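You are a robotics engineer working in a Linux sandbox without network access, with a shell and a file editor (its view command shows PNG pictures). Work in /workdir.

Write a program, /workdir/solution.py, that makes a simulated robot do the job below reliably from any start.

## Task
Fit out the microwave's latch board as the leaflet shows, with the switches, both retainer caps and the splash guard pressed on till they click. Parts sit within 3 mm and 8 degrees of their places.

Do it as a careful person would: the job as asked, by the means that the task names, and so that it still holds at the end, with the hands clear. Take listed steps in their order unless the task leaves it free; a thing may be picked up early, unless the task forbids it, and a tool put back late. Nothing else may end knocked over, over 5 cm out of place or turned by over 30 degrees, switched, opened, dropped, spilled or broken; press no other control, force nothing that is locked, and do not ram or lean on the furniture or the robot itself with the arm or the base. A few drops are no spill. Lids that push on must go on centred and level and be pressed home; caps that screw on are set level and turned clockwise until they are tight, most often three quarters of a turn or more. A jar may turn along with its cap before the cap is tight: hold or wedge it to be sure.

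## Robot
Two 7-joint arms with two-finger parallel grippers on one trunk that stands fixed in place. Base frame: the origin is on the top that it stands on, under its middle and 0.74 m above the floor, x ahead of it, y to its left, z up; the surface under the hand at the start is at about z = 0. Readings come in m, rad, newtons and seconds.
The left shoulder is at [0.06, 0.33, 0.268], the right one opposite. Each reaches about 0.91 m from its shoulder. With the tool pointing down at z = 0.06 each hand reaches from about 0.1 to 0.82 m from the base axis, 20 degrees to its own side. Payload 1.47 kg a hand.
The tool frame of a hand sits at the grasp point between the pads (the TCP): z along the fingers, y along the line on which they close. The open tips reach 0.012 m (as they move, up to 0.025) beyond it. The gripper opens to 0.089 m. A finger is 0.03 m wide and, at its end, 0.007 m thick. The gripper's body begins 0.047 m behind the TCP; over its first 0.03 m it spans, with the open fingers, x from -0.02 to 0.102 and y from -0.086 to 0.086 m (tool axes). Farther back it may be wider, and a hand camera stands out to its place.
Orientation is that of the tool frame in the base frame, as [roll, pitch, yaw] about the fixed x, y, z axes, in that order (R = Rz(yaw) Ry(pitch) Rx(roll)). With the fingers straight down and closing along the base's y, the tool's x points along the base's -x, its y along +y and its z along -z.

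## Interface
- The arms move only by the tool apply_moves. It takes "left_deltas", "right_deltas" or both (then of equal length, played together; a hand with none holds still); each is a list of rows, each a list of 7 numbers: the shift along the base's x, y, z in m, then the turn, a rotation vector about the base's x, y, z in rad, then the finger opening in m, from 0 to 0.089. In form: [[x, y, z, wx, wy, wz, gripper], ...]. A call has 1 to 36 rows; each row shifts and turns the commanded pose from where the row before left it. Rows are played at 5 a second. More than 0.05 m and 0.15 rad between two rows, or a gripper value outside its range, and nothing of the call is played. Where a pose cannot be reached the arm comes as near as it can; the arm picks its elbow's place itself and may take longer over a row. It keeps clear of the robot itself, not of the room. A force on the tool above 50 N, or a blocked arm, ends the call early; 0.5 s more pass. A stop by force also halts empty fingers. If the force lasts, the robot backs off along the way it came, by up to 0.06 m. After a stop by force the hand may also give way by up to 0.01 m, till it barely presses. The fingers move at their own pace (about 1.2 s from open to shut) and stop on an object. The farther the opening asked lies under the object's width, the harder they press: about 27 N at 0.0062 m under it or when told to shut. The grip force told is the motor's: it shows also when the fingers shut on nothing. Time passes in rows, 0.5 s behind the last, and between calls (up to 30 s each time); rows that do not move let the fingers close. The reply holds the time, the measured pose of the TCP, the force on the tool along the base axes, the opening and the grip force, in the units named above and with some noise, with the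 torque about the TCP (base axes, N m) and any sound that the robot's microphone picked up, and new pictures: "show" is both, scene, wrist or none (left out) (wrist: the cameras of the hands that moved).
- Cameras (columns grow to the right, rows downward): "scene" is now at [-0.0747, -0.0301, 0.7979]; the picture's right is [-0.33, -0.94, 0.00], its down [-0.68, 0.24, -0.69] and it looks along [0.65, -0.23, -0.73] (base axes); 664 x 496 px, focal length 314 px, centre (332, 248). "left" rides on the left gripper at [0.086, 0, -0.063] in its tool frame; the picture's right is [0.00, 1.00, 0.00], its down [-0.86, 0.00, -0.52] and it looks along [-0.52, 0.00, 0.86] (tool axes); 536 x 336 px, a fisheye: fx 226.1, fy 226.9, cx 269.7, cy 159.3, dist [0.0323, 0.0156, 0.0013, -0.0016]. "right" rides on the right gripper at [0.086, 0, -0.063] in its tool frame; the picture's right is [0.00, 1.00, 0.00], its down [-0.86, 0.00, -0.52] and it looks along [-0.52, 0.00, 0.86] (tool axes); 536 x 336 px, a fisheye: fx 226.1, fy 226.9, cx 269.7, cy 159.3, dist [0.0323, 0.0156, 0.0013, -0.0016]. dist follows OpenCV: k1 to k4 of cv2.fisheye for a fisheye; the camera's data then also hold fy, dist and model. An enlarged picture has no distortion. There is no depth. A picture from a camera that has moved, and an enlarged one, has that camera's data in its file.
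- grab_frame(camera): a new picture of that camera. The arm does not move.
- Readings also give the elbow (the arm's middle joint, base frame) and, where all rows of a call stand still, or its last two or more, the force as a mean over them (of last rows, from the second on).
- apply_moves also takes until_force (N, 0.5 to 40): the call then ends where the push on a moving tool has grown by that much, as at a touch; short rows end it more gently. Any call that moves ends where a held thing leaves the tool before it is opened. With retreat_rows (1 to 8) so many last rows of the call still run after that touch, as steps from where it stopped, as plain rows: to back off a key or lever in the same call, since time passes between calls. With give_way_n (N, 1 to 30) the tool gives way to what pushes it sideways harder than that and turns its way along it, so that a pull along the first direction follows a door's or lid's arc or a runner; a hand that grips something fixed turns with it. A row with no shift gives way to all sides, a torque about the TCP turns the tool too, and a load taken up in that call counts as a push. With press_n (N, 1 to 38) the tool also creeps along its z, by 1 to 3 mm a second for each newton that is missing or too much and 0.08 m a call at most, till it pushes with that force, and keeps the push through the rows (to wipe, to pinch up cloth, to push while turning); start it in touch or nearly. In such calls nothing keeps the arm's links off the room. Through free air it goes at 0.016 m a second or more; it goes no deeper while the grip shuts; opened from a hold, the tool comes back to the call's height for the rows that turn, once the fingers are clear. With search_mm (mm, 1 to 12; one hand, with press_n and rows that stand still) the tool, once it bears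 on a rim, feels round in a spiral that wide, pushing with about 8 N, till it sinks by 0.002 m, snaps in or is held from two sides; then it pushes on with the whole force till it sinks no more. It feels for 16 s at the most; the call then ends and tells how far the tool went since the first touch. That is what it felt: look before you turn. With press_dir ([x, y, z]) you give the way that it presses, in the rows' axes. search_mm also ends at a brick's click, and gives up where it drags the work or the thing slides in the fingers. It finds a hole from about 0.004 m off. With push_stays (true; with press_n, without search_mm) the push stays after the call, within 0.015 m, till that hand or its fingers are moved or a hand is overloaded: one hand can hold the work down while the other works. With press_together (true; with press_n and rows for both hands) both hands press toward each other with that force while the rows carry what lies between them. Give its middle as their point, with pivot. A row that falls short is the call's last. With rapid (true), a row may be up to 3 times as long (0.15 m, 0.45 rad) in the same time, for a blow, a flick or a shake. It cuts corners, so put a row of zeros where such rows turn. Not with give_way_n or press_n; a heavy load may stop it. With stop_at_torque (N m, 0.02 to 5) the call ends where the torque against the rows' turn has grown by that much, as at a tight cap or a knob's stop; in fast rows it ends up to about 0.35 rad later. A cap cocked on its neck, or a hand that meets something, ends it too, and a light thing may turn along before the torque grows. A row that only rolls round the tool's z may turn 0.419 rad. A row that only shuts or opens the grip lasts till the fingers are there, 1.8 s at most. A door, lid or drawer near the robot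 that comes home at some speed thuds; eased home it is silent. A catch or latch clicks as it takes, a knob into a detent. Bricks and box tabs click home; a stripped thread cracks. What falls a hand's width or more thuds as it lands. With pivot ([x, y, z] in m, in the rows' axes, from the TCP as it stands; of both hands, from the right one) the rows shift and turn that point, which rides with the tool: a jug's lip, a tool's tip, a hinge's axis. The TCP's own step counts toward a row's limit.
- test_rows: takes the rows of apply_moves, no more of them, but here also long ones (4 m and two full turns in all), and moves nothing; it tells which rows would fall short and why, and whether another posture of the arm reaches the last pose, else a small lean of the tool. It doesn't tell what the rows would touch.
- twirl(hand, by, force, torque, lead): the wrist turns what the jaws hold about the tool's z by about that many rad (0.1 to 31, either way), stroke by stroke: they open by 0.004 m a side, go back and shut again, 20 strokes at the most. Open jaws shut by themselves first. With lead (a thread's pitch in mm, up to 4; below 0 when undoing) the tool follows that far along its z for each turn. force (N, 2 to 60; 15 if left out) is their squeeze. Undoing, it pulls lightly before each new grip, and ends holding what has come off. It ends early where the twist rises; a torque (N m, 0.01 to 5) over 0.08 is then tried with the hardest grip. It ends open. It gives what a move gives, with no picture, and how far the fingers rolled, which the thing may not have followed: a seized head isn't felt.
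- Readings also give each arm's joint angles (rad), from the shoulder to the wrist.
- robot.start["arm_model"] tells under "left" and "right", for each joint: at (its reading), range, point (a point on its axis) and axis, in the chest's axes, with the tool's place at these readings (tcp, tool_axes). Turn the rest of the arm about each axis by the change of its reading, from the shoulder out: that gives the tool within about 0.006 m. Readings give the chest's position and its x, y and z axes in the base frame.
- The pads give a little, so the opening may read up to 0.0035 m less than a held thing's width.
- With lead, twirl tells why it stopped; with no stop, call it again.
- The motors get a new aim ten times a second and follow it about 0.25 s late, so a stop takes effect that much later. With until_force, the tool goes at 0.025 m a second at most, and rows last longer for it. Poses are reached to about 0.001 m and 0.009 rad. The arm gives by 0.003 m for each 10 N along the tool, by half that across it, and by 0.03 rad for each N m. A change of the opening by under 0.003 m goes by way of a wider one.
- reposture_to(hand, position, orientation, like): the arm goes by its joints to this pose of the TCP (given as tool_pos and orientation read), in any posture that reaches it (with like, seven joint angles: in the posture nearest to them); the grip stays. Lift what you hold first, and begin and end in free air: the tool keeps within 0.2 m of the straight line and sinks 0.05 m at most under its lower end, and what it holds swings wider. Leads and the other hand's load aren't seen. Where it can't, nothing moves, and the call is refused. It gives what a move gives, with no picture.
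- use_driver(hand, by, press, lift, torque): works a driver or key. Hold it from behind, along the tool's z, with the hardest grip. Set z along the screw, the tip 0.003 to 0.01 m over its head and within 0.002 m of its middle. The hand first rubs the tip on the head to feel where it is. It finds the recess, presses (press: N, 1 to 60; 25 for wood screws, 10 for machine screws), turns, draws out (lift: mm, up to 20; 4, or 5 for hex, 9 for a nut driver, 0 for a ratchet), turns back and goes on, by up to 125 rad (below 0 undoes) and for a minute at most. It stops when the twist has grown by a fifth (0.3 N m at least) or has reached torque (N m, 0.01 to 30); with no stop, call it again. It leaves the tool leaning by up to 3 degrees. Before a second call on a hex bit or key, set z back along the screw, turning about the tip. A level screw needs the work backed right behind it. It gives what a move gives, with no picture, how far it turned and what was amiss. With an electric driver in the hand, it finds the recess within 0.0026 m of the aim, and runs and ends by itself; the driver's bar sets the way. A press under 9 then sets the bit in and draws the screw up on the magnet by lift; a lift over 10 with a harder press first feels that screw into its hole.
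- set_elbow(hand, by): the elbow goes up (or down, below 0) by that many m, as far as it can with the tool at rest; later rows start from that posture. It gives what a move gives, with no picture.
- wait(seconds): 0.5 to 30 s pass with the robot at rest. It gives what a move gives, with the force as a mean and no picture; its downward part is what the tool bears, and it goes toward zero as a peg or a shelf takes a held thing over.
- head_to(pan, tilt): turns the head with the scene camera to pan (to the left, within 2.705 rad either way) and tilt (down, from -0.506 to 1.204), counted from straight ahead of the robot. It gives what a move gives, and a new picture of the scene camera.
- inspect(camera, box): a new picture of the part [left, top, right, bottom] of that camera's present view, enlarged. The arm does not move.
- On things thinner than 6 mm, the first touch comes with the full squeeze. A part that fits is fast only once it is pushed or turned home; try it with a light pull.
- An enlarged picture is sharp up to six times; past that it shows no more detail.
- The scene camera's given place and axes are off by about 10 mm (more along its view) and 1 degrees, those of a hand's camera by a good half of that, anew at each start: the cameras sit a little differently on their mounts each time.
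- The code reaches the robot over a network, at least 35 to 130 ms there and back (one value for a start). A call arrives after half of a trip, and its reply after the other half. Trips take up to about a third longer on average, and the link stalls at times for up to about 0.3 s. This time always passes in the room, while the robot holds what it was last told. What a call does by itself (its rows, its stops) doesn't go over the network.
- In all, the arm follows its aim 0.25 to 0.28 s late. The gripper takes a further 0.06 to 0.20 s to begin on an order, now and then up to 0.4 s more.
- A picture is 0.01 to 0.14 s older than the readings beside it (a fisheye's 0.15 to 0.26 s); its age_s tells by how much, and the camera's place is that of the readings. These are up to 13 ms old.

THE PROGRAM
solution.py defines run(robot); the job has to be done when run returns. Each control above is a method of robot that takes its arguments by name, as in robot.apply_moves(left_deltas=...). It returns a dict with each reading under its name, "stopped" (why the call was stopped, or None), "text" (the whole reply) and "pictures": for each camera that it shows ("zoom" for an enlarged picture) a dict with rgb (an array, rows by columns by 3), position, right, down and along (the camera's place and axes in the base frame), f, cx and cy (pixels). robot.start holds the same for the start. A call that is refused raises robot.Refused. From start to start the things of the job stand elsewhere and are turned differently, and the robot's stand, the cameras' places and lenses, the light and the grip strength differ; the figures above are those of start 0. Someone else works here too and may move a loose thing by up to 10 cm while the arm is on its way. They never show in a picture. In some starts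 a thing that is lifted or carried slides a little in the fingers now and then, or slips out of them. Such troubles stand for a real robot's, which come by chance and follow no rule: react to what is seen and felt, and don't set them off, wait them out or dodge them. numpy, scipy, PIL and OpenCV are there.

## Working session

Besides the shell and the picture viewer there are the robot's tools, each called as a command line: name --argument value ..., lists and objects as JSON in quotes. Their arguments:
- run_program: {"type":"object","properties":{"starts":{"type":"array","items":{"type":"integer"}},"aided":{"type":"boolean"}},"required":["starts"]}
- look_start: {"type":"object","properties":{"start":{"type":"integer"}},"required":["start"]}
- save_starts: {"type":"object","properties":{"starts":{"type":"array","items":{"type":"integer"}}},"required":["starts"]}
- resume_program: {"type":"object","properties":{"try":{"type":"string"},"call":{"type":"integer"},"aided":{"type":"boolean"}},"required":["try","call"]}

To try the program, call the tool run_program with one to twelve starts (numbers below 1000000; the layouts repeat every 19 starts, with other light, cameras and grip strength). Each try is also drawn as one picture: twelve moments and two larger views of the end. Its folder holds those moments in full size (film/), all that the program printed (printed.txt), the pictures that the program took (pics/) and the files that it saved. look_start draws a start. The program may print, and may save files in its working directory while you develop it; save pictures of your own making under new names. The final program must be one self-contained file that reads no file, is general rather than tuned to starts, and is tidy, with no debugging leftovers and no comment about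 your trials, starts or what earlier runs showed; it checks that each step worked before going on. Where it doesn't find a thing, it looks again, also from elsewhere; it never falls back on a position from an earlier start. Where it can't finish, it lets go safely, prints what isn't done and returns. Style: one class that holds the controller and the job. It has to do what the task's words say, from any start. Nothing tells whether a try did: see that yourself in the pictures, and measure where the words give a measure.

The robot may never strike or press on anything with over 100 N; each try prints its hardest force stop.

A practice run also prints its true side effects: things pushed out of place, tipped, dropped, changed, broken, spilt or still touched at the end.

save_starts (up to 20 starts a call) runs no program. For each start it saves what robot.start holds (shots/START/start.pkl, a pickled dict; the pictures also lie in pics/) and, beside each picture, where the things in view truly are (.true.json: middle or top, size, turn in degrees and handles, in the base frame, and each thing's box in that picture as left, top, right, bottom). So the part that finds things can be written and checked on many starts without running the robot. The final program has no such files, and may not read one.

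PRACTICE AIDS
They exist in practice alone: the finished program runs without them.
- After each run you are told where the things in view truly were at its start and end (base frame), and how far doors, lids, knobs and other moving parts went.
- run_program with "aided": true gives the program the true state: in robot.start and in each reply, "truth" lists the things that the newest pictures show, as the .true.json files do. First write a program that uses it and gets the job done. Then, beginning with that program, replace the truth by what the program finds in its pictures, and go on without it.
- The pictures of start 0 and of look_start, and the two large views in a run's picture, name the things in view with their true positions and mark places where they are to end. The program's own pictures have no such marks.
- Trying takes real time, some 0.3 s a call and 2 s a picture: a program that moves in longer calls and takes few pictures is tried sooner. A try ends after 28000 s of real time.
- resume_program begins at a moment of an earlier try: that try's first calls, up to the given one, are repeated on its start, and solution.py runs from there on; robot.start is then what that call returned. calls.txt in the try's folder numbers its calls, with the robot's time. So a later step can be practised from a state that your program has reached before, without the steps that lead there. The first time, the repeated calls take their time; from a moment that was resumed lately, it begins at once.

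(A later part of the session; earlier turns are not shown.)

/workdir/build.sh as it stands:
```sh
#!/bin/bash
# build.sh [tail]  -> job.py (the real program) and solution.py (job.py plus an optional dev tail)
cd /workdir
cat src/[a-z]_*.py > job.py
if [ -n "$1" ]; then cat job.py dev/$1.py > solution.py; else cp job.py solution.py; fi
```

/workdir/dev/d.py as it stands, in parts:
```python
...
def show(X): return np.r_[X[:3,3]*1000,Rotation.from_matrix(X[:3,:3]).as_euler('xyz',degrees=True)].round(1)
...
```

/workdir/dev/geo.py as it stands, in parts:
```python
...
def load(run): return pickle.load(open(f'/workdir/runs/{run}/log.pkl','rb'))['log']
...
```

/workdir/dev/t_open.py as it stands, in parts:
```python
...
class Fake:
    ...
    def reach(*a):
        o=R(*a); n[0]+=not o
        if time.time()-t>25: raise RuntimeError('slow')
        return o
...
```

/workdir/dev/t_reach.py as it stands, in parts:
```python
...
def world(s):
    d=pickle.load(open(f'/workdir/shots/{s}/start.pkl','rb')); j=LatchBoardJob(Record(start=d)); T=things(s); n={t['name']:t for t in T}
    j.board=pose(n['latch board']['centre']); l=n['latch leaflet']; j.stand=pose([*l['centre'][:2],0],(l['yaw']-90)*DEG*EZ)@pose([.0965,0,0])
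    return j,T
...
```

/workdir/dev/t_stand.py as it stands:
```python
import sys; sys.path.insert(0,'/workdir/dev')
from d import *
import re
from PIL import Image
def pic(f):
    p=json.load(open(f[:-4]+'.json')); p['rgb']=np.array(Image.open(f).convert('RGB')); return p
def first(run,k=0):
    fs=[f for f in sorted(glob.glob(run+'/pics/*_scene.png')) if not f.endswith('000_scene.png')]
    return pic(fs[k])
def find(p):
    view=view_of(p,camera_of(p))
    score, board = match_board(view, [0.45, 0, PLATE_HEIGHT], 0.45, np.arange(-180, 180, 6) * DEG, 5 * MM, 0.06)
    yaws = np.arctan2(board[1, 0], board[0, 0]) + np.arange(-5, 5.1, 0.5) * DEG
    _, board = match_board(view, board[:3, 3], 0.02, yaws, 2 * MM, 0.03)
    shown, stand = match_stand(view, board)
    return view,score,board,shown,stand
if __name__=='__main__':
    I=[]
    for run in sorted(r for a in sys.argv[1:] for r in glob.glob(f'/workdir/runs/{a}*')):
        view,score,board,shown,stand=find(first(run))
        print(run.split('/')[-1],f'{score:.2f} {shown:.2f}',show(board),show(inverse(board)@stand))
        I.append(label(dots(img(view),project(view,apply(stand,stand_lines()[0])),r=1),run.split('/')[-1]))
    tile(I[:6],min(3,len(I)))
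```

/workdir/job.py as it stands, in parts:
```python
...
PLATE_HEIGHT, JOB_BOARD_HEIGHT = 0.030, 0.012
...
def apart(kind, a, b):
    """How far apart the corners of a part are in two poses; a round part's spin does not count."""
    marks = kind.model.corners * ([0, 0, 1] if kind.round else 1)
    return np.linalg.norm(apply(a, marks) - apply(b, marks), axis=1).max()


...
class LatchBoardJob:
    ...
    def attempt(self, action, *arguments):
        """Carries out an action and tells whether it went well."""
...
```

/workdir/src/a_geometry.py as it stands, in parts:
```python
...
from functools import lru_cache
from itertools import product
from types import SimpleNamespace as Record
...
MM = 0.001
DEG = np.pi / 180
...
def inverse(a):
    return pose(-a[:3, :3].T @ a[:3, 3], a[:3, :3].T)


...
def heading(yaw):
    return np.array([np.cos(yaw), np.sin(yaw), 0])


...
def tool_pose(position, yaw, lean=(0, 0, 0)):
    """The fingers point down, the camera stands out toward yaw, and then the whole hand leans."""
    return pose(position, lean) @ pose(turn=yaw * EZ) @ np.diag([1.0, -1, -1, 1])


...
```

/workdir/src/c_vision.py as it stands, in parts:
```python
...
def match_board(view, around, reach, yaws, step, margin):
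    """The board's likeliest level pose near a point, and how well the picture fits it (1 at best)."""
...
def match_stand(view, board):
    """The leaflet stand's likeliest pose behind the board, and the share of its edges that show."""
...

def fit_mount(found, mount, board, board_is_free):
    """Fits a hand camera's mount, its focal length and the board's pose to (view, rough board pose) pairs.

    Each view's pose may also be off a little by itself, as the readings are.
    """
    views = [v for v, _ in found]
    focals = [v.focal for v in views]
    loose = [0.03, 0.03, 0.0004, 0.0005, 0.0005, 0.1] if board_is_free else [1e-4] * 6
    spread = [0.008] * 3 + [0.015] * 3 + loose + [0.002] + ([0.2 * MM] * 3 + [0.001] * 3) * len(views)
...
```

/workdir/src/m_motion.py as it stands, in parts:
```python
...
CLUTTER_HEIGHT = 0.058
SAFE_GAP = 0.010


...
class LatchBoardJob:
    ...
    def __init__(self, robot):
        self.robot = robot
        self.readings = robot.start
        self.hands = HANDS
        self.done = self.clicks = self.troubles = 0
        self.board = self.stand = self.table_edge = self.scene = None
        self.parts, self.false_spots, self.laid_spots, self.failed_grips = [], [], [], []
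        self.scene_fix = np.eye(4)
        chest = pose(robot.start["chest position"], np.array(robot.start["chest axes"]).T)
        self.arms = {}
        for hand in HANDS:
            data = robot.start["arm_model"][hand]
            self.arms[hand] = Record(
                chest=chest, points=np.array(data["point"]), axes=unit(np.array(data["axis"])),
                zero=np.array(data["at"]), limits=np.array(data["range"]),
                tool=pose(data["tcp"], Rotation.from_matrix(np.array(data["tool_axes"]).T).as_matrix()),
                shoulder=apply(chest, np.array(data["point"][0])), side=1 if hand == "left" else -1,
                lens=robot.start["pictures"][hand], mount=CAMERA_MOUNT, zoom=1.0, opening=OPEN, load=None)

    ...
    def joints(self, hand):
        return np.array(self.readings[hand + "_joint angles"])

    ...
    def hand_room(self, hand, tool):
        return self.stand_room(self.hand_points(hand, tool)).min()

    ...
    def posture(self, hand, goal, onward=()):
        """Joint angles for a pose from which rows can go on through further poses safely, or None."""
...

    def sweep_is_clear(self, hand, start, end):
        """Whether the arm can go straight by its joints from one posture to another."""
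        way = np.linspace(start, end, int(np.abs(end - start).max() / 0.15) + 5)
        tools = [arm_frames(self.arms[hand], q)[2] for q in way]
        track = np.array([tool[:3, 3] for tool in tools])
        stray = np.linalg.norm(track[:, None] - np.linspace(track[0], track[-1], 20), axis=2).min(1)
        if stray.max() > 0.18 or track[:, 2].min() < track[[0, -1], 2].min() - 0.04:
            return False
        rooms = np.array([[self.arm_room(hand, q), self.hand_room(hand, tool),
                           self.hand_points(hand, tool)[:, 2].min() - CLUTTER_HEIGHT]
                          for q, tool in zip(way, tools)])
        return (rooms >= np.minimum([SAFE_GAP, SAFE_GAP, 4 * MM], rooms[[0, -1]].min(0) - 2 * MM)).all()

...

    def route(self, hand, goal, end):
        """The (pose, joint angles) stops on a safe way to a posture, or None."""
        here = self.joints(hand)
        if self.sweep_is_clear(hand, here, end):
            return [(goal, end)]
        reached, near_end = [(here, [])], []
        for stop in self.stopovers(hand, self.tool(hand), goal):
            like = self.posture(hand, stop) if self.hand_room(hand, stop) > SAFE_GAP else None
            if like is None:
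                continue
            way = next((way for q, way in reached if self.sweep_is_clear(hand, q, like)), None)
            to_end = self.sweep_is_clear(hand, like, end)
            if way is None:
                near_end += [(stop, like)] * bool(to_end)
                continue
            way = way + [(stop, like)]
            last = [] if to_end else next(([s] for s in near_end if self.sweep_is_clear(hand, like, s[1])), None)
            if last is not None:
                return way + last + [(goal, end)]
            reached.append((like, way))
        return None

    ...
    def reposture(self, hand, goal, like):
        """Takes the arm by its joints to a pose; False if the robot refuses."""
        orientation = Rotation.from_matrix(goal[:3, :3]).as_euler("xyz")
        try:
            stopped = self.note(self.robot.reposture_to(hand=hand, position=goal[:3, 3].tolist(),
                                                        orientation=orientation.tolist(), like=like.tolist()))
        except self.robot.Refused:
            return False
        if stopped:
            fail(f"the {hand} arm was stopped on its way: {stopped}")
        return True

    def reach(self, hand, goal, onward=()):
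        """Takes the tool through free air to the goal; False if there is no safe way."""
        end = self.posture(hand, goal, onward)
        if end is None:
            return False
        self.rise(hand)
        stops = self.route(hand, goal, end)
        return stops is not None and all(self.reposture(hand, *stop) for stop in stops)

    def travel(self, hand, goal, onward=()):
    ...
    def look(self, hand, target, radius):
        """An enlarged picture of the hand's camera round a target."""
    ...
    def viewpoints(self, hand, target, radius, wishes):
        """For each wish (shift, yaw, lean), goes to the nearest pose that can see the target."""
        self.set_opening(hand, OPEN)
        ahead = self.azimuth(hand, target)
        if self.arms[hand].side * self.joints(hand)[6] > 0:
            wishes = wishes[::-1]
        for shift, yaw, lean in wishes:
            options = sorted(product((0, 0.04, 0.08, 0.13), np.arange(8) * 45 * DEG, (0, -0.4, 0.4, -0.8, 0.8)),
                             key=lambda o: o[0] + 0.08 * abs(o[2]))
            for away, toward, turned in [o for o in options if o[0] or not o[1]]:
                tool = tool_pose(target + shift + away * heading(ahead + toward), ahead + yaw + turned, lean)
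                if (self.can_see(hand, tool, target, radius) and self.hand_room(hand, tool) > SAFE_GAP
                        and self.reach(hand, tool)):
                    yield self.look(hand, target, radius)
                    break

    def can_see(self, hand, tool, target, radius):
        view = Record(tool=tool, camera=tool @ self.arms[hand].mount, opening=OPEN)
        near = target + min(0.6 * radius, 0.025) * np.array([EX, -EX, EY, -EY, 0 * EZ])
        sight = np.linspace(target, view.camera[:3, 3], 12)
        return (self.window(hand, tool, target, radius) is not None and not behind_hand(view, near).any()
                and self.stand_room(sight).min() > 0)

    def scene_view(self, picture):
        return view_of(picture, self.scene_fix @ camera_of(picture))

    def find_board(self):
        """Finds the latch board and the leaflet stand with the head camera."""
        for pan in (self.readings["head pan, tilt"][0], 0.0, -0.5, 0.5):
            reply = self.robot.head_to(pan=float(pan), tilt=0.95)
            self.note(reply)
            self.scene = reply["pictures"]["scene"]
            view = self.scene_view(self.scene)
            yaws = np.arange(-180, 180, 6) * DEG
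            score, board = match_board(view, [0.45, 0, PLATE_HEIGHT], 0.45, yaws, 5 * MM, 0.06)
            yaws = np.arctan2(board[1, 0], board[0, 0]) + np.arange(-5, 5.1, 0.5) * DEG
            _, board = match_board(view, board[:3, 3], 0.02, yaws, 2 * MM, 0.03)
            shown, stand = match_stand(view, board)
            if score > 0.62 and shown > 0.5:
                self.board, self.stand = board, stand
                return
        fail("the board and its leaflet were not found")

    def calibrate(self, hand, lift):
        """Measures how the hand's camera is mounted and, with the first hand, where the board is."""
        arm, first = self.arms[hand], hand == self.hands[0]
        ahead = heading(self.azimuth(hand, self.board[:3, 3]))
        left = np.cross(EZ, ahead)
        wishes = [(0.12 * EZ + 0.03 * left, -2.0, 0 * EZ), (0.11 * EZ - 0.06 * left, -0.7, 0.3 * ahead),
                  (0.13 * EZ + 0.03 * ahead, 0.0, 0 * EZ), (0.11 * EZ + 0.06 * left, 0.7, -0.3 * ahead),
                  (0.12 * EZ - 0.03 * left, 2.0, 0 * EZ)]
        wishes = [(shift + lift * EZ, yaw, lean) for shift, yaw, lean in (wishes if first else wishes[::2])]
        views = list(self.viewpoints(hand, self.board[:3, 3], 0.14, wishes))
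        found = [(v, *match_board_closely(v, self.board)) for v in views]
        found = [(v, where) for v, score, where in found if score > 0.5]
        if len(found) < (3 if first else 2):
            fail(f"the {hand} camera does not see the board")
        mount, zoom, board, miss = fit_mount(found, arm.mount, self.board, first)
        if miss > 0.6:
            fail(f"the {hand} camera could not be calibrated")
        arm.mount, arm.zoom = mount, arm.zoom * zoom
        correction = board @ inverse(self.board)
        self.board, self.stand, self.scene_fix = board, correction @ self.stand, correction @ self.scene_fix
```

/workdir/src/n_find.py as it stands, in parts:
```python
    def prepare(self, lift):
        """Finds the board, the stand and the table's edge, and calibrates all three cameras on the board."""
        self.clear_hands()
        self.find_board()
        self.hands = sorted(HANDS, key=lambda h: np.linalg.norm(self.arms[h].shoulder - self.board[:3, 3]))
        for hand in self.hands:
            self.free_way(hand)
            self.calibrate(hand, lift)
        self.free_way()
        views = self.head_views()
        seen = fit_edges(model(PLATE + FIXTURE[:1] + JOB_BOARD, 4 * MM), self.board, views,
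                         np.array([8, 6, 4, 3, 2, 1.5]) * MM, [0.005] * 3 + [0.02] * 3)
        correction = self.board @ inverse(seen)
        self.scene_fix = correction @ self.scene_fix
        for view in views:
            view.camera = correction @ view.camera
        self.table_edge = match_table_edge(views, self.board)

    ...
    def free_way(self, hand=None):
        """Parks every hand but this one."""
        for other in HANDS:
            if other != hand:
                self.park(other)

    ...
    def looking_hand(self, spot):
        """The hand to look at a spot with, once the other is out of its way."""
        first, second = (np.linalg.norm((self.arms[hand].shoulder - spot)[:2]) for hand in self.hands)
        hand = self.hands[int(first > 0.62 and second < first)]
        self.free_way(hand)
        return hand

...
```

```bash
cd /workdir && cp -r src /tmp/src_020 && python - <<'E'
def sub(f,a,b):
    s=open(f).read(); assert s.count(a)==1,(f,a,s.count(a)); open(f,'w').write(s.replace(a,b))
f='src/m_motion.py'
sub('src/a_geometry.py','from itertools import product','from itertools import islice, product')
sub(f,'SAFE_GAP = 0.010\n','SAFE_GAP, TIGHT_GAP = 0.010, 0.001\n')
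sub(f,'''        self.parts, self.false_spots, self.laid_spots, self.failed_grips = [], [], [], []
''','''        self.parts, self.false_spots, self.laid_spots = [], [], []
        self.failed_grips, self.refused_sweeps = [], []
''')
sub(f,'''    def sweep_is_clear(self, hand, start, end):
        """Whether the arm can go straight by its joints from one posture to another."""
''','''    def sweep_is_clear(self, hand, start, end, arm_gap):
        """Whether the arm can go straight by its joints from one posture to another."""
        if any(other == hand and np.abs(np.r_[start, end] - ends).max() < 0.1 for other, ends in self.refused_sweeps):
            return False
''')
sub(f,'np.minimum([SAFE_GAP, SAFE_GAP, 4 * MM]','np.minimum([arm_gap, SAFE_GAP, 4 * MM]')
sub(f,'''    def route(self, hand, goal, end):
        """The (pose, joint angles) stops on a safe way to a posture, or None."""
        here = self.joints(hand)
        if self.sweep_is_clear(hand, here, end):
''','''    def route(self, hand, goal, end, arm_gap):
        """The (pose, joint angles) stops on a safe way to a posture, or None."""
        def clear(a, b):
            return self.sweep_is_clear(hand, a, b, arm_gap)

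        here = self.joints(hand)
        if clear(here, end):
''')
sub(f,'if self.sweep_is_clear(hand, q, like)), None)','if clear(q, like)), None)')
sub(f,'to_end = self.sweep_is_clear(hand, like, end)','to_end = clear(like, end)')
sub(f,'if self.sweep_is_clear(hand, like, s[1])), None)','if clear(like, s[1])), None)')
sub(f,'''        except self.robot.Refused:
            return False
''','''        except self.robot.Refused:
            self.refused_sweeps.append((hand, np.r_[self.joints(hand), like]))
            return False
''')
sub(f,'''        stops = self.route(hand, goal, end)
        return stops is not None and all(self.reposture(hand, *stop) for stop in stops)
''','''        self.refused_sweeps.clear()
        for _ in range(6):
            stops = self.route(hand, goal, end, SAFE_GAP) or self.route(hand, goal, end, TIGHT_GAP)
            if stops is None or all(self.reposture(hand, *stop) for stop in stops):
                return stops is not None
        return False
''')
sub(f,'''        for shift, yaw, lean in wishes:
            options = sorted(product((0, 0.04, 0.08, 0.13), np.arange(8) * 45 * DEG, (0, -0.4, 0.4, -0.8, 0.8)),
                             key=lambda o: o[0] + 0.08 * abs(o[2]))
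            for away, toward, turned in [o for o in options if o[0] or not o[1]]:
                tool = tool_pose(target + shift + away * heading(ahead + toward), ahead + yaw + turned, lean)
                if (self.can_see(hand, tool, target, radius) and self.hand_room(hand, tool) > SAFE_GAP
                        and self.reach(hand, tool)):
                    yield self.look(hand, target, radius)
                    break
''','''        options = sorted(product((0, 0.04, 0.08, 0.13), np.arange(8) * 45 * DEG, (0, -0.4, 0.4, -0.8, 0.8)),
                         key=lambda o: o[0] + 0.08 * abs(o[2]))
        for shift, yaw, lean in wishes:
            tools = (tool_pose(target + shift + away * heading(ahead + toward), ahead + yaw + turned, lean)
                     for away, toward, turned in options if away or not toward)
            fit = (tool for tool in tools if self.can_see(hand, tool, target, radius)
                   and self.hand_room(hand, tool) > SAFE_GAP and self.posture(hand, tool) is not None)
            if any(self.reach(hand, tool) for tool in islice(fit, 5)):
                yield self.look(hand, target, radius)
''')
s=open(f).read()
s=s.replace('''        if any(other == hand and np.abs(np.r_[start, end] - ends).max() < 0.1 for other, ends in self.refused_sweeps):''','''        if any(np.abs(np.r_[start, end] - ends).max() < 0.1 for ends in self.refused_sweeps):''').replace('self.refused_sweeps.append((hand, np.r_[self.joints(hand), like]))','self.refused_sweeps.append(np.r_[self.joints(hand), like])')
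s=s.replace('''        arm, first = self.arms[hand], hand == self.hands[0]
''','''        self.free_way(hand)
        arm, first = self.arms[hand], hand == self.hands[0]
''')
open(f,'w').write(s)
f='src/n_find.py'
sub(f,'''        for hand in self.hands:
            self.free_way(hand)
            self.calibrate(hand, lift)
''','''        self.calibrate(self.hands[0], lift)
        if not self.attempt(self.calibrate, self.hands[1], lift):
            self.hands.pop()
''')
sub(f,'''        first, second = (np.linalg.norm((self.arms[hand].shoulder - spot)[:2]) for hand in self.hands)
        hand = self.hands[int(first > 0.62 and second < first)]
''','''        hand = min(self.hands, key=lambda h: max(0.62, np.linalg.norm((self.arms[h].shoulder - spot)[:2])))
''')
E
./build.sh trace; python dev/unused.py; cd dev; timeout 280 python t_open.py 0:200 | sed 's/array//g; s/np.float64//g'; SEED=1000 timeout 280 python t_open.py 0:200 | sed 's/array//g; s/np.float64//g' | grep -v "r3 l3  0\|l3 r3  0"
```

```text
meth __init__
func run
undefined []
16 16 r3 l3  0 9 4 [178, 4] [([0.52, 0.25, 0.24]), ([-0.53, -0.3 ,  0.09])] [(-0.5), (0.1)] 0
112 17 r3 l3  0 9 1 [178, 1] [([0.46, 0.21, 0.3 ]), ([-0.54, -0.34,  0.12])] [(-0.5), (0.1)] 1
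116 2 r3 l3  0 9 3 [178, 3] [([0.45, 0.2 , 0.3 ]), ([-0.63, -0.26,  0.24])] [(-0.5), (0.1)] 0
118 4 l3 r3  0 9 13 [46, 30] [([ 0.79, -0.73, -0.68]), ([-0.81,  0.92,  1.33])] [(1.0), (0.7)] 0
125 11 r3 l3  0 11 4 [178, 4] [([0.77, 0.1 , 0.1 ]), ([-0.48, -0.22,  0.05])] [(-0.5), (0.1)] 1
137 4 l3 r3  0 10 10 [83, 64] [([ 1.39, -0.81, -0.73]), ([-1.31,  0.67,  1.59])] [(1.0), (0.7)] 4
168 16 r3 l3  0 9 2 [178, 2] [([0.58, 0.16, 0.13]), ([-0.58, -0.22,  0.29])] [(-0.5), (0.1)] 1
175 4 l3 r3  0 9 12 [79, 22] [([ 1.26, -0.72, -1.02]), ([-0.7 ,  0.72,  1.04])] [(1.0), (0.4)] 1
176 5 l3 r3  0 9 -2 [15, -2] [([-0.34, -0.14,  0.15]), ([0.07, 0.15, 0.43])] [(0.4), (1.0)] 0
182 11 r3 l3  0 11 4 [178, 4] [([0.62, 0.25, 0.14]), ([-0.55, -0.36,  0.12])] [(-0.5), (0.1)] 1
119 starts, failed 0
119 starts, failed 0
```

```bash
cd /workdir && python - <<'E'
def sub(f,a,b):
    s=open(f).read(); assert s.count(a)==1,(f,a,s.count(a)); open(f,'w').write(s.replace(a,b))
f='src/m_motion.py'
sub(f,'SAFE_GAP, TIGHT_GAP = 0.010, 0.001\n','''SAFE_GAP = 0.010
# The balls that stand for an arm are some 10 mm too large. It keeps the widest of these gaps that leaves a way.
ARM_GAPS = (SAFE_GAP, 0.001, -0.008)
''')
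sub(f,'''            stops = self.route(hand, goal, end, SAFE_GAP) or self.route(hand, goal, end, TIGHT_GAP)
''','''            stops = next(filter(None, (self.route(hand, goal, end, gap) for gap in ARM_GAPS)), None)
''')
E
./build.sh trace; cat > dev/t_first.py <<'E'
"board and stand from the start pictures"
import os; os.environ['OMP_NUM_THREADS']=os.environ['OPENBLAS_NUM_THREADS']='1'
from t_reach import *
from d import show
from t_stand import find
def one(s):
    cv2.setNumThreads(1)
    W,_=world(s%19); d=pickle.load(open(f'/workdir/shots/{s}/start.pkl','rb'))
    view,score,board,shown,stand=find(d['pictures']['scene'])
    return s,score,shown,show(inverse(W.board)@board),show(inverse(W.stand)@W.board@inverse(board)@stand),d['head pan, tilt']
if __name__=='__main__':
    from multiprocessing import Pool
    S=[s for s in range(*map(int,sys.argv[1].split(':'))) if os.path.exists(f'/workdir/shots/{s}')]; R=[]
    with Pool(2) as P:
        for r in P.imap(one,S):
            R.append(r)
            if r[1]<.68 or r[2]<.58 or np.abs(r[3][:2]).max()>35 or np.abs(r[4][:2]).max()>12 or abs(r[4][5])>2: print(r[0],r[0]%19,f'{r[1]:.2f} {r[2]:.2f}',*r[3:],flush=True)
    E=np.array([r[4] for r in R]); print('stand err median',np.median(E,0),'p90',np.percentile(np.abs(E),90,0))
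E
cd dev; timeout 570 python t_first.py 0:200
```

```text
121 7 0.79 0.39 [ -6.9   2.    0.    0.    0.  178. ] [37.  28.3  0.   0.   0.  -0.3] [0.021, 0.96]
124 10 0.80 0.82 [16.1 -2.9  0.   0.   0.  -1.5] [-0.4  1.3  0.   0.   0.   2.1] [-0.031, 0.942]
129 15 0.82 0.72 [ 9. 15.  0.  0.  0.  0.] [-6.5  3.   0.   0.   0.   2.1] [0.115, 0.953]
153 1 0.80 0.88 [ -4.1 -13.1   0.    0.    0.    2. ] [ 1.6  2.2  0.   0.   0.  -2.2] [0.021, 0.991]
162 10 0.80 0.42 [  18.    -8.     0.     0.     0.  -179.5] [ 30.1 131.    0.    0.    0.   -2.2] [-0.086, 0.969]
167 15 0.82 0.34 [ 10.   15.    0.    0.    0.  179.5] [31.5 19.   0.   0.   0.  -2.1] [-0.131, 0.85]
185 14 0.80 0.67 [13.  -7.   0.   0.   0.  -0.5] [-7.6  7.6  0.   0.   0.   2.2] [0.367, 0.791]
stand err median [ 0.5  0.2  0.   0.   0.  -0.2] p90 [6.68 5.08 0.   0.   0.   1.22]
```

```bash
cd /workdir && python - <<'E'
def sub(f,a,b):
    s=open(f).read(); assert s.count(a)==1,(f,a,s.count(a)); open(f,'w').write(s.replace(a,b))
f='src/m_motion.py'
s=open(f).read(); a=s.index('            view = self.scene_view(self.scene)\n'); b=s.index('            if score > 0.62 and shown > 0.5:')
s=s[:a]+'            score, board, shown, stand = match_work_place(self.scene_view(self.scene))\n'+s[b:]; open(f,'w').write(s)
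sub('src/c_vision.py','''def fit_mount(found''','''def match_work_place(view):
    """The board's fit and pose, and the stand's, in a head camera's view. The stand tells the board's two sides apart."""
    score, rough = match_board(view, [0.45, 0, PLATE_HEIGHT], 0.45, np.arange(-180, 180, 6) * DEG, 5 * MM, 0.06)
    yaws = np.arctan2(rough[1, 0], rough[0, 0]) + np.arange(-5, 5.1, 0.5) * DEG
    boards = [match_board(view, rough[:3, 3], 0.02, yaws + flip, 2 * MM, 0.03)[1] for flip in (0, np.pi)]
    return max(((score, board, *match_stand(view, board)) for board in boards), key=lambda found: found[2])


def fit_mount(found''')
sub('src/c_vision.py','''    """The board's fit and pose, and the stand's, in a head camera's view. The stand tells the board's two sides apart."""''','''    """The fit and pose of the board, and those of the stand, which tells the board's two sides apart."""''')
s=open('dev/t_stand.py').read(); a=s.index('    score, board = match_board'); b=s.index('    return view,score')
s=s[:a]+'    score,board,shown,stand=match_work_place(view)\n'+s[b:]; open('dev/t_stand.py','w').write(s)
E
./build.sh trace; sed -i 's/    E=np.array/    print("min score",min(r[1] for r in R),"min shown",min(r[2] for r in R)); E=np.array/' dev/t_first.py; cd dev; timeout 575 python t_first.py 0:200
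```

```text
124 10 0.80 0.82 [16.1 -2.9  0.   0.   0.  -1.5] [-0.4  1.3  0.   0.   0.   2.1] [-0.031, 0.942]
129 15 0.82 0.72 [ 9. 15.  0.  0.  0.  0.] [-6.5  3.   0.   0.   0.   2.1] [0.115, 0.953]
153 1 0.80 0.88 [ -4.1 -13.1   0.    0.    0.    2. ] [ 1.6  2.2  0.   0.   0.  -2.2] [0.021, 0.991]
185 14 0.80 0.67 [13.  -7.   0.   0.   0.  -0.5] [-7.6  7.6  0.   0.   0.   2.2] [0.367, 0.791]
min score 0.7317005395889282 min shown 0.6453307867050171
stand err median [ 0.5  0.1  0.   0.   0.  -0.2] p90 [6.5  4.06 0.   0.   0.   1.2 ]
```

run_program --starts '[137,162,200,202,203,204,205,210,212,217,233,235]'

```text
start 137: the program ran to its end; ended at 876 s after 501 calls; force stops 0; side effects: none; picture: runs/026_start137/film.png
truly, at the start (base frame, m): yellow switch lever middle [0.33, -0.028, 0.017], turned 90.0 degrees; green switch lever middle [0.515, 0.418, 0.005], turned -147.0 degrees; black door switch middle [0.408, -0.015, 0.017], turned 34.0 degrees; red door switch middle [0.557, 0.247, 0.005], turned -64.0 degrees; blue door switch middle [0.28, 0.44, 0.005], turned -137.0 degrees; black retainer cap middle [0.247, 0.291, 0.006], turned 75.0 degrees; black retainer cap middle [0.551, 0.047, 0.006], turned -124.0 degrees; splash guard middle [0.465, 0.14, 0.026], turned 90.0 degrees; latch board middle [0.352, 0.14, 0.03], turned 90.0 degrees; latch job board middle [0.4, 0.14, 0.006], turned 90.0 degrees; latch leaflet middle [0.159, 0.02, 0.133], turned 90.0 degrees
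truly, at the end (base frame, m): yellow switch lever middle [0.361, 0.088, 0.035], turned 90.0 degrees; green switch lever middle [0.361, 0.173, 0.035], turned 90.0 degrees; black door switch middle [0.338, 0.075, 0.035], turned 90.0 degrees; red door switch middle [0.338, 0.141, 0.035], turned 90.0 degrees; blue door switch middle [0.338, 0.207, 0.035], turned 90.0 degrees; black retainer cap middle [0.366, 0.173, 0.046], turned 124.0 degrees; black retainer cap middle [0.366, 0.1, 0.046], turned 134.0 degrees; splash guard middle [0.334, 0.14, 0.044], turned 90.0 degrees
[501 1303s] mounted 8 end; pictures 120 robot time 1165 t 876.0

start 162: the program ran to its end; ended at 820 s after 492 calls; force stops 0; side effects: none; picture: runs/026_start162/film.png
truly, at the start (base frame, m): yellow switch lever middle [0.395, -0.109, 0.017], turned 160.0 degrees; green switch lever middle [0.427, 0.148, 0.017], turned -88.0 degrees; black door switch middle [0.441, -0.273, 0.005], turned -96.0 degrees; red door switch middle [0.548, 0.159, 0.005], turned 127.0 degrees; blue door switch middle [0.428, 0.271, 0.013], turned 131.0 degrees; black retainer cap middle [0.518, -0.017, 0.006], turned -10.0 degrees; black retainer cap middle [0.557, -0.008, 0.006], turned -4.0 degrees; splash guard middle [0.466, 0.04, 0.026], turned 90.0 degrees; latch leaflet middle [0.169, -0.002, 0.133], turned 92.0 degrees; latch board middle [0.352, 0.04, 0.03], turned 90.0 degrees; latch job board middle [0.4, 0.04, 0.006], turned 90.0 degrees
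truly, at the end (base frame, m): yellow switch lever middle [0.361, -0.011, 0.035], turned 90.0 degrees; green switch lever middle [0.362, 0.073, 0.035], turned 90.0 degrees; black door switch middle [0.338, -0.026, 0.035], turned 89.0 degrees; red door switch middle [0.338, 0.04, 0.035], turned 90.0 degrees; blue door switch middle [0.338, 0.106, 0.035], turned 90.0 degrees; black retainer cap middle [0.366, 0.073, 0.046], turned -126.0 degrees; black retainer cap middle [0.366, 0.0, 0.046], turned 9.0 degrees; splash guard middle [0.334, 0.04, 0.044], turned 90.0 degrees
[492 1257s] mounted 8 end; pictures 126 robot time 1107 t 819.6

start 200: the program ran to its end; ended at 747 s after 434 calls; force stops 0; side effects: none; picture: runs/026_start200/film.png
truly, at the start (base frame, m): yellow switch lever middle [0.395, -0.109, 0.017], turned 160.0 degrees; green switch lever middle [0.427, 0.148, 0.017], turned -88.0 degrees; black door switch middle [0.441, -0.273, 0.005], turned -96.0 degrees; red door switch middle [0.548, 0.159, 0.005], turned 127.0 degrees; blue door switch middle [0.428, 0.271, 0.013], turned 131.0 degrees; black retainer cap middle [0.518, -0.017, 0.006], turned -10.0 degrees; black retainer cap middle [0.557, -0.008, 0.006], turned -4.0 degrees; splash guard middle [0.466, 0.04, 0.026], turned 90.0 degrees; latch board middle [0.352, 0.04, 0.03], turned 90.0 degrees; latch job board middle [0.4, 0.04, 0.006], turned 90.0 degrees; latch leaflet middle [0.169, -0.002, 0.133], turned 92.0 degrees
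truly, at the end (base frame, m): yellow switch lever middle [0.361, -0.012, 0.035], turned 90.0 degrees; green switch lever middle [0.362, 0.073, 0.035], turned 89.0 degrees; black door switch middle [0.338, -0.026, 0.035], turned 90.0 degrees; red door switch middle [0.338, 0.04, 0.035], turned 90.0 degrees; blue door switch middle [0.338, 0.106, 0.035], turned 90.0 degrees; black retainer cap middle [0.366, 0.073, 0.046], turned -171.0 degrees; black retainer cap middle [0.366, 0.0, 0.046], turned -12.0 degrees; splash guard middle [0.335, 0.04, 0.044], turned 90.0 degrees
[434 1197s] mounted 8 end; pictures 108 robot time 1067 t 747.0

start 202: the program ran to its end; ended at 742 s after 422 calls; force stops 0; side effects: none; picture: runs/026_start202/film.png
truly, at the start (base frame, m): yellow switch lever middle [0.544, -0.018, 0.005], turned 82.0 degrees; green switch lever middle [0.339, 0.337, 0.017], turned -11.0 degrees; black door switch middle [0.464, -0.1, 0.009], turned -177.0 degrees; red door switch middle [0.443, 0.068, 0.017], turned -97.0 degrees; blue door switch middle [0.538, 0.389, 0.005], turned -56.0 degrees; black retainer cap middle [0.459, 0.024, 0.018], turned 93.0 degrees; black retainer cap middle [0.554, 0.08, 0.006], turned 179.0 degrees; splash guard middle [0.553, 0.228, 0.012], turned 111.0 degrees; latch board middle [0.352, 0.14, 0.03], turned 90.0 degrees; latch job board middle [0.4, 0.14, 0.006], turned 90.0 degrees; latch leaflet middle [0.166, -0.017, 0.133], turned 88.0 degrees
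truly, at the end (base frame, m): yellow switch lever middle [0.362, 0.088, 0.035], turned 89.0 degrees; green switch lever middle [0.362, 0.173, 0.035], turned 90.0 degrees; black door switch middle [0.338, 0.074, 0.035], turned 89.0 degrees; red door switch middle [0.338, 0.14, 0.035], turned 90.0 degrees; blue door switch middle [0.338, 0.206, 0.035], turned 90.0 degrees; black retainer cap middle [0.366, 0.1, 0.046], turned 12.0 degrees; black retainer cap middle [0.366, 0.173, 0.046], turned -151.0 degrees; splash guard middle [0.335, 0.14, 0.044], turned 90.0 degrees
[422 1215s] mounted 8 end; pictures 101 robot time 1066 t 742.1

start 203: the program ran to its end; ended at 689 s after 405 calls; force stops 0; side effects: none; picture: runs/026_start203/film.png
truly, at the start (base frame, m): yellow switch lever middle [0.58, -0.032, 0.007], turned -57.0 degrees; green switch lever middle [0.6, 0.095, 0.005], turned -135.0 degrees; black door switch middle [0.585, -0.207, 0.005], turned 110.0 degrees; red door switch middle [0.534, -0.4, 0.005], turned -117.0 degrees; blue door switch middle [0.496, 0.07, 0.017], turned 33.0 degrees; black retainer cap middle [0.427, 0.142, 0.006], turned 163.0 degrees; black retainer cap middle [0.352, 0.097, 0.018], turned -123.0 degrees; splash guard middle [0.515, -0.11, 0.026], turned 90.0 degrees; latch leaflet middle [0.219, -0.175, 0.133], turned 89.0 degrees; latch board middle [0.402, -0.11, 0.03], turned 90.0 degrees; latch job board middle [0.45, -0.11, 0.006], turned 90.0 degrees
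truly, at the end (base frame, m): yellow switch lever middle [0.411, -0.162, 0.035], turned 89.0 degrees; green switch lever middle [0.412, -0.077, 0.035], turned 90.0 degrees; black door switch middle [0.388, -0.176, 0.035], turned 90.0 degrees; red door switch middle [0.388, -0.11, 0.035], turned 91.0 degrees; blue door switch middle [0.388, -0.044, 0.035], turned 90.0 degrees; black retainer cap middle [0.416, -0.15, 0.046], turned -8.0 degrees; black retainer cap middle [0.416, -0.077, 0.046], turned -37.0 degrees; splash guard middle [0.384, -0.11, 0.044], turned 90.0 degrees; latch leaflet middle [0.219, -0.175, 0.133], turned 89.0 degrees; blue work t-shirt middle [0.339, 0.821, 0.016]
[405 1104s] mounted 8 end; pictures 99 robot time 977 t 689.1

start 204: the program ran to its end; ended at 749 s after 456 calls; force stops 0; side effects: none; picture: runs/026_start204/film.png
truly, at the start (base frame, m): yellow switch lever middle [0.526, 0.032, 0.017], turned -172.0 degrees; green switch lever middle [0.453, 0.352, 0.005], turned 154.0 degrees; black door switch middle [0.44, -0.147, 0.017], turned -123.0 degrees; red door switch middle [0.463, -0.077, 0.017], turned -67.0 degrees; blue door switch middle [0.557, 0.183, 0.005], turned -52.0 degrees; black retainer cap middle [0.564, -0.036, 0.006], turned 59.0 degrees; black retainer cap middle [0.309, 0.279, 0.006], turned 91.0 degrees; splash guard middle [0.504, 0.173, 0.026], turned 90.0 degrees; latch leaflet middle [0.17, -0.006, 0.133], turned 89.0 degrees; latch board middle [0.352, 0.04, 0.03], turned 90.0 degrees; latch job board middle [0.4, 0.04, 0.006], turned 90.0 degrees
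truly, at the end (base frame, m): yellow switch lever middle [0.362, -0.012, 0.035], turned 90.0 degrees; green switch lever middle [0.361, 0.073, 0.035], turned 90.0 degrees; black door switch middle [0.338, -0.026, 0.035], turned 90.0 degrees; red door switch middle [0.338, 0.04, 0.035], turned 90.0 degrees; blue door switch middle [0.338, 0.106, 0.035], turned 90.0 degrees; black retainer cap middle [0.366, 0.073, 0.046], turned 91.0 degrees; black retainer cap middle [0.366, 0.0, 0.046], turned 21.0 degrees; splash guard middle [0.334, 0.04, 0.044], turned 90.0 degrees
[456 1227s] mounted 8 end; pictures 114 robot time 1093 t 749.1

start 205: the program ran to its end; ended at 691 s after 407 calls; force stops 0; side effects: none; picture: runs/026_start205/film.png
truly, at the start (base frame, m): yellow switch lever middle [0.497, 0.106, 0.017], turned -150.0 degrees; green switch lever middle [0.471, 0.2, 0.017], turned 90.0 degrees; black door switch middle [0.551, -0.131, 0.005], turned -66.0 degrees; red door switch middle [0.415, -0.224, 0.005], turned -161.0 degrees; blue door switch middle [0.443, 0.327, 0.005], turned -60.0 degrees; black retainer cap middle [0.363, 0.287, 0.006], turned 66.0 degrees; black retainer cap middle [0.56, -0.074, 0.006], turned -7.0 degrees; splash guard middle [0.545, 0.222, 0.014], turned 115.0 degrees; latch board middle [0.352, 0.04, 0.03], turned 90.0 degrees; latch job board middle [0.4, 0.04, 0.006], turned 90.0 degrees; latch leaflet middle [0.161, 0.037, 0.133], turned 90.0 degrees
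truly, at the end (base frame, m): yellow switch lever middle [0.362, -0.011, 0.035], turned 90.0 degrees; green switch lever middle [0.361, 0.073, 0.035], turned 90.0 degrees; black door switch middle [0.338, -0.025, 0.035], turned 90.0 degrees; red door switch middle [0.338, 0.041, 0.035], turned 90.0 degrees; blue door switch middle [0.338, 0.107, 0.035], turned 90.0 degrees; black retainer cap middle [0.366, 0.073, 0.046], turned -125.0 degrees; black retainer cap middle [0.366, 0.0, 0.046], turned 107.0 degrees; splash guard middle [0.334, 0.04, 0.044], turned 90.0 degrees
[407 1078s] mounted 8 end; pictures 98 robot time 959 t 691.2

start 210: the program ran to its end; ended at 716 s after 402 calls; force stops 0; side effects: none; picture: runs/026_start210/film.png
truly, at the start (base frame, m): yellow switch lever middle [0.575, 0.003, 0.005], turned -39.0 degrees; green switch lever middle [0.457, 0.127, 0.017], turned 106.0 degrees; black door switch middle [0.432, -0.081, 0.017], turned -79.0 degrees; red door switch middle [0.458, -0.231, 0.005], turned -143.0 degrees; blue door switch middle [0.497, 0.294, 0.005], turned 71.0 degrees; black retainer cap middle [0.293, 0.258, 0.018], turned -59.0 degrees; black retainer cap middle [0.368, 0.322, 0.006], turned -165.0 degrees; splash guard middle [0.539, 0.0, 0.011], turned -91.0 degrees; latch board middle [0.352, 0.04, 0.03], turned 90.0 degrees; latch leaflet middle [0.163, -0.003, 0.133], turned 92.0 degrees; latch job board middle [0.4, 0.04, 0.006], turned 90.0 degrees
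truly, at the end (base frame, m): yellow switch lever middle [0.362, -0.012, 0.035], turned 89.0 degrees; green switch lever middle [0.361, 0.073, 0.035], turned 90.0 degrees; black door switch middle [0.338, -0.026, 0.035], turned 90.0 degrees; red door switch middle [0.338, 0.04, 0.035], turned 90.0 degrees; blue door switch middle [0.338, 0.106, 0.035], turned 90.0 degrees; black retainer cap middle [0.366, 0.0, 0.046], turned 5.0 degrees; black retainer cap middle [0.366, 0.073, 0.046], turned -124.0 degrees; splash guard middle [0.334, 0.04, 0.044], turned 90.0 degrees
[402 1145s] mounted 8 end; pictures 100 robot time 958 t 716.4

start 212: the program ran to its end; ended at 556 s after 337 calls; force stops 0; side effects: none; picture: runs/026_start212/film.png
truly, at the start (base frame, m): yellow switch lever middle [0.309, -0.111, 0.017], turned -177.0 degrees; green switch lever middle [0.3, 0.357, 0.005], turned 127.0 degrees; black door switch middle [0.571, 0.014, 0.005], turned 88.0 degrees; red door switch middle [0.538, 0.176, 0.005], turned 73.0 degrees; blue door switch middle [0.277, 0.245, 0.009], turned 68.0 degrees; black retainer cap middle [0.484, 0.235, 0.018], turned 175.0 degrees; black retainer cap middle [0.535, 0.29, 0.006], turned 66.0 degrees; splash guard middle [0.465, 0.04, 0.026], turned 90.0 degrees; latch board middle [0.352, 0.04, 0.03], turned 90.0 degrees; latch leaflet middle [0.162, -0.002, 0.133], turned 91.0 degrees; latch job board middle [0.4, 0.04, 0.006], turned 90.0 degrees
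truly, at the end (base frame, m): yellow switch lever middle [0.362, -0.012, 0.035], turned 90.0 degrees; green switch lever middle [0.362, 0.073, 0.035], turned 90.0 degrees; black door switch middle [0.338, -0.026, 0.035], turned 90.0 degrees; red door switch middle [0.338, 0.04, 0.035], turned 90.0 degrees; blue door switch middle [0.338, 0.106, 0.035], turned 90.0 degrees; black retainer cap middle [0.366, 0.0, 0.046], turned -6.0 degrees; black retainer cap middle [0.366, 0.073, 0.046], turned 91.0 degrees; splash guard middle [0.335, 0.04, 0.044], turned 90.0 degrees
[337  869s] mounted 8 end; pictures 83 robot time 766 t 555.7

start 217: the program ran to its end; ended at 731 s after 428 calls; force stops 0; side effects: none; picture: runs/026_start217/film.png
truly, at the start (base frame, m): yellow switch lever middle [0.506, -0.073, 0.017], turned -154.0 degrees; green switch lever middle [0.296, 0.348, 0.005], turned 97.0 degrees; black door switch middle [0.507, 0.015, 0.017], turned 79.0 degrees; red door switch middle [0.351, -0.285, 0.005], turned 149.0 degrees; blue door switch middle [0.521, 0.07, 0.005], turned -95.0 degrees; black retainer cap middle [0.558, 0.138, 0.006], turned 18.0 degrees; black retainer cap middle [0.451, 0.065, 0.018], turned -116.0 degrees; splash guard middle [0.563, 0.019, 0.014], turned 93.0 degrees; latch board middle [0.352, 0.04, 0.03], turned 90.0 degrees; latch job board middle [0.4, 0.04, 0.006], turned 90.0 degrees; latch leaflet middle [0.158, -0.005, 0.133], turned 90.0 degrees
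truly, at the end (base frame, m): yellow switch lever middle [0.362, -0.011, 0.035], turned 90.0 degrees; green switch lever middle [0.361, 0.073, 0.035], turned 90.0 degrees; black door switch middle [0.338, -0.026, 0.035], turned 90.0 degrees; red door switch middle [0.338, 0.04, 0.035], turned 90.0 degrees; blue door switch middle [0.338, 0.106, 0.035], turned 90.0 degrees; black retainer cap middle [0.366, 0.073, 0.046], turned 122.0 degrees; black retainer cap middle [0.366, 0.0, 0.046], turned 137.0 degrees; splash guard middle [0.334, 0.04, 0.044], turned 90.0 degrees
[428 1139s] mounted 8 end; pictures 109 robot time 1003 t 731.4

start 233: the program ran to its end; ended at 769 s after 455 calls; force stops 0; side effects: none; picture: runs/026_start233/film.png
truly, at the start (base frame, m): yellow switch lever middle [0.434, -0.14, 0.017], turned 1.0 degrees; green switch lever middle [0.562, 0.066, 0.005], turned -15.0 degrees; black door switch middle [0.571, -0.055, 0.005], turned -98.0 degrees; red door switch middle [0.54, -0.237, 0.005], turned 14.0 degrees; blue door switch middle [0.365, 0.337, 0.005], turned 133.0 degrees; black retainer cap middle [0.459, -0.046, 0.018], turned 124.0 degrees; black retainer cap middle [0.393, 0.286, 0.006], turned 147.0 degrees; splash guard middle [0.51, 0.207, 0.021], turned -128.0 degrees; latch job board middle [0.4, 0.04, 0.006], turned 90.0 degrees; latch board middle [0.352, 0.04, 0.03], turned 90.0 degrees; latch leaflet middle [0.169, -0.02, 0.133], turned 88.0 degrees
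truly, at the end (base frame, m): yellow switch lever middle [0.361, -0.011, 0.035], turned 90.0 degrees; green switch lever middle [0.361, 0.073, 0.035], turned 90.0 degrees; black door switch middle [0.338, -0.025, 0.035], turned 90.0 degrees; red door switch middle [0.338, 0.041, 0.035], turned 90.0 degrees; blue door switch middle [0.338, 0.107, 0.035], turned 90.0 degrees; black retainer cap middle [0.366, 0.073, 0.046], turned 104.0 degrees; black retainer cap middle [0.366, 0.0, 0.046], turned -81.0 degrees; splash guard middle [0.334, 0.04, 0.044], turned 90.0 degrees
[455 1208s] mounted 8 end; pictures 115 robot time 1087 t 769.0

start 235: the program ran to its end; ended at 663 s after 392 calls; force stops 0; side effects: none; picture: runs/026_start235/film.png
truly, at the start (base frame, m): yellow switch lever middle [0.571, 0.1, 0.005], turned -57.0 degrees; green switch lever middle [0.507, 0.299, 0.011], turned -103.0 degrees; black door switch middle [0.363, -0.257, 0.005], turned 148.0 degrees; red door switch middle [0.462, 0.038, 0.017], turned -122.0 degrees; blue door switch middle [0.368, 0.332, 0.005], turned -12.0 degrees; black retainer cap middle [0.56, 0.152, 0.006], turned -99.0 degrees; black retainer cap middle [0.541, 0.198, 0.006], turned -55.0 degrees; splash guard middle [0.53, -0.187, 0.014], turned -98.0 degrees; latch leaflet middle [0.168, 0.004, 0.133], turned 91.0 degrees; latch board middle [0.352, 0.04, 0.03], turned 90.0 degrees; latch job board middle [0.4, 0.04, 0.006], turned 90.0 degrees
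truly, at the end (base frame, m): yellow switch lever middle [0.361, -0.011, 0.035], turned 90.0 degrees; green switch lever middle [0.361, 0.073, 0.035], turned 90.0 degrees; black door switch middle [0.338, -0.026, 0.035], turned 90.0 degrees; red door switch middle [0.338, 0.04, 0.035], turned 90.0 degrees; blue door switch middle [0.338, 0.106, 0.035], turned 90.0 degrees; black retainer cap middle [0.366, 0.0, 0.046], turned -84.0 degrees; black retainer cap middle [0.366, 0.073, 0.046], turned -101.0 degrees; splash guard middle [0.334, 0.04, 0.044], turned 90.0 degrees
[392 1016s] mounted 8 end; pictures 93 robot time 927 t 662.5
```

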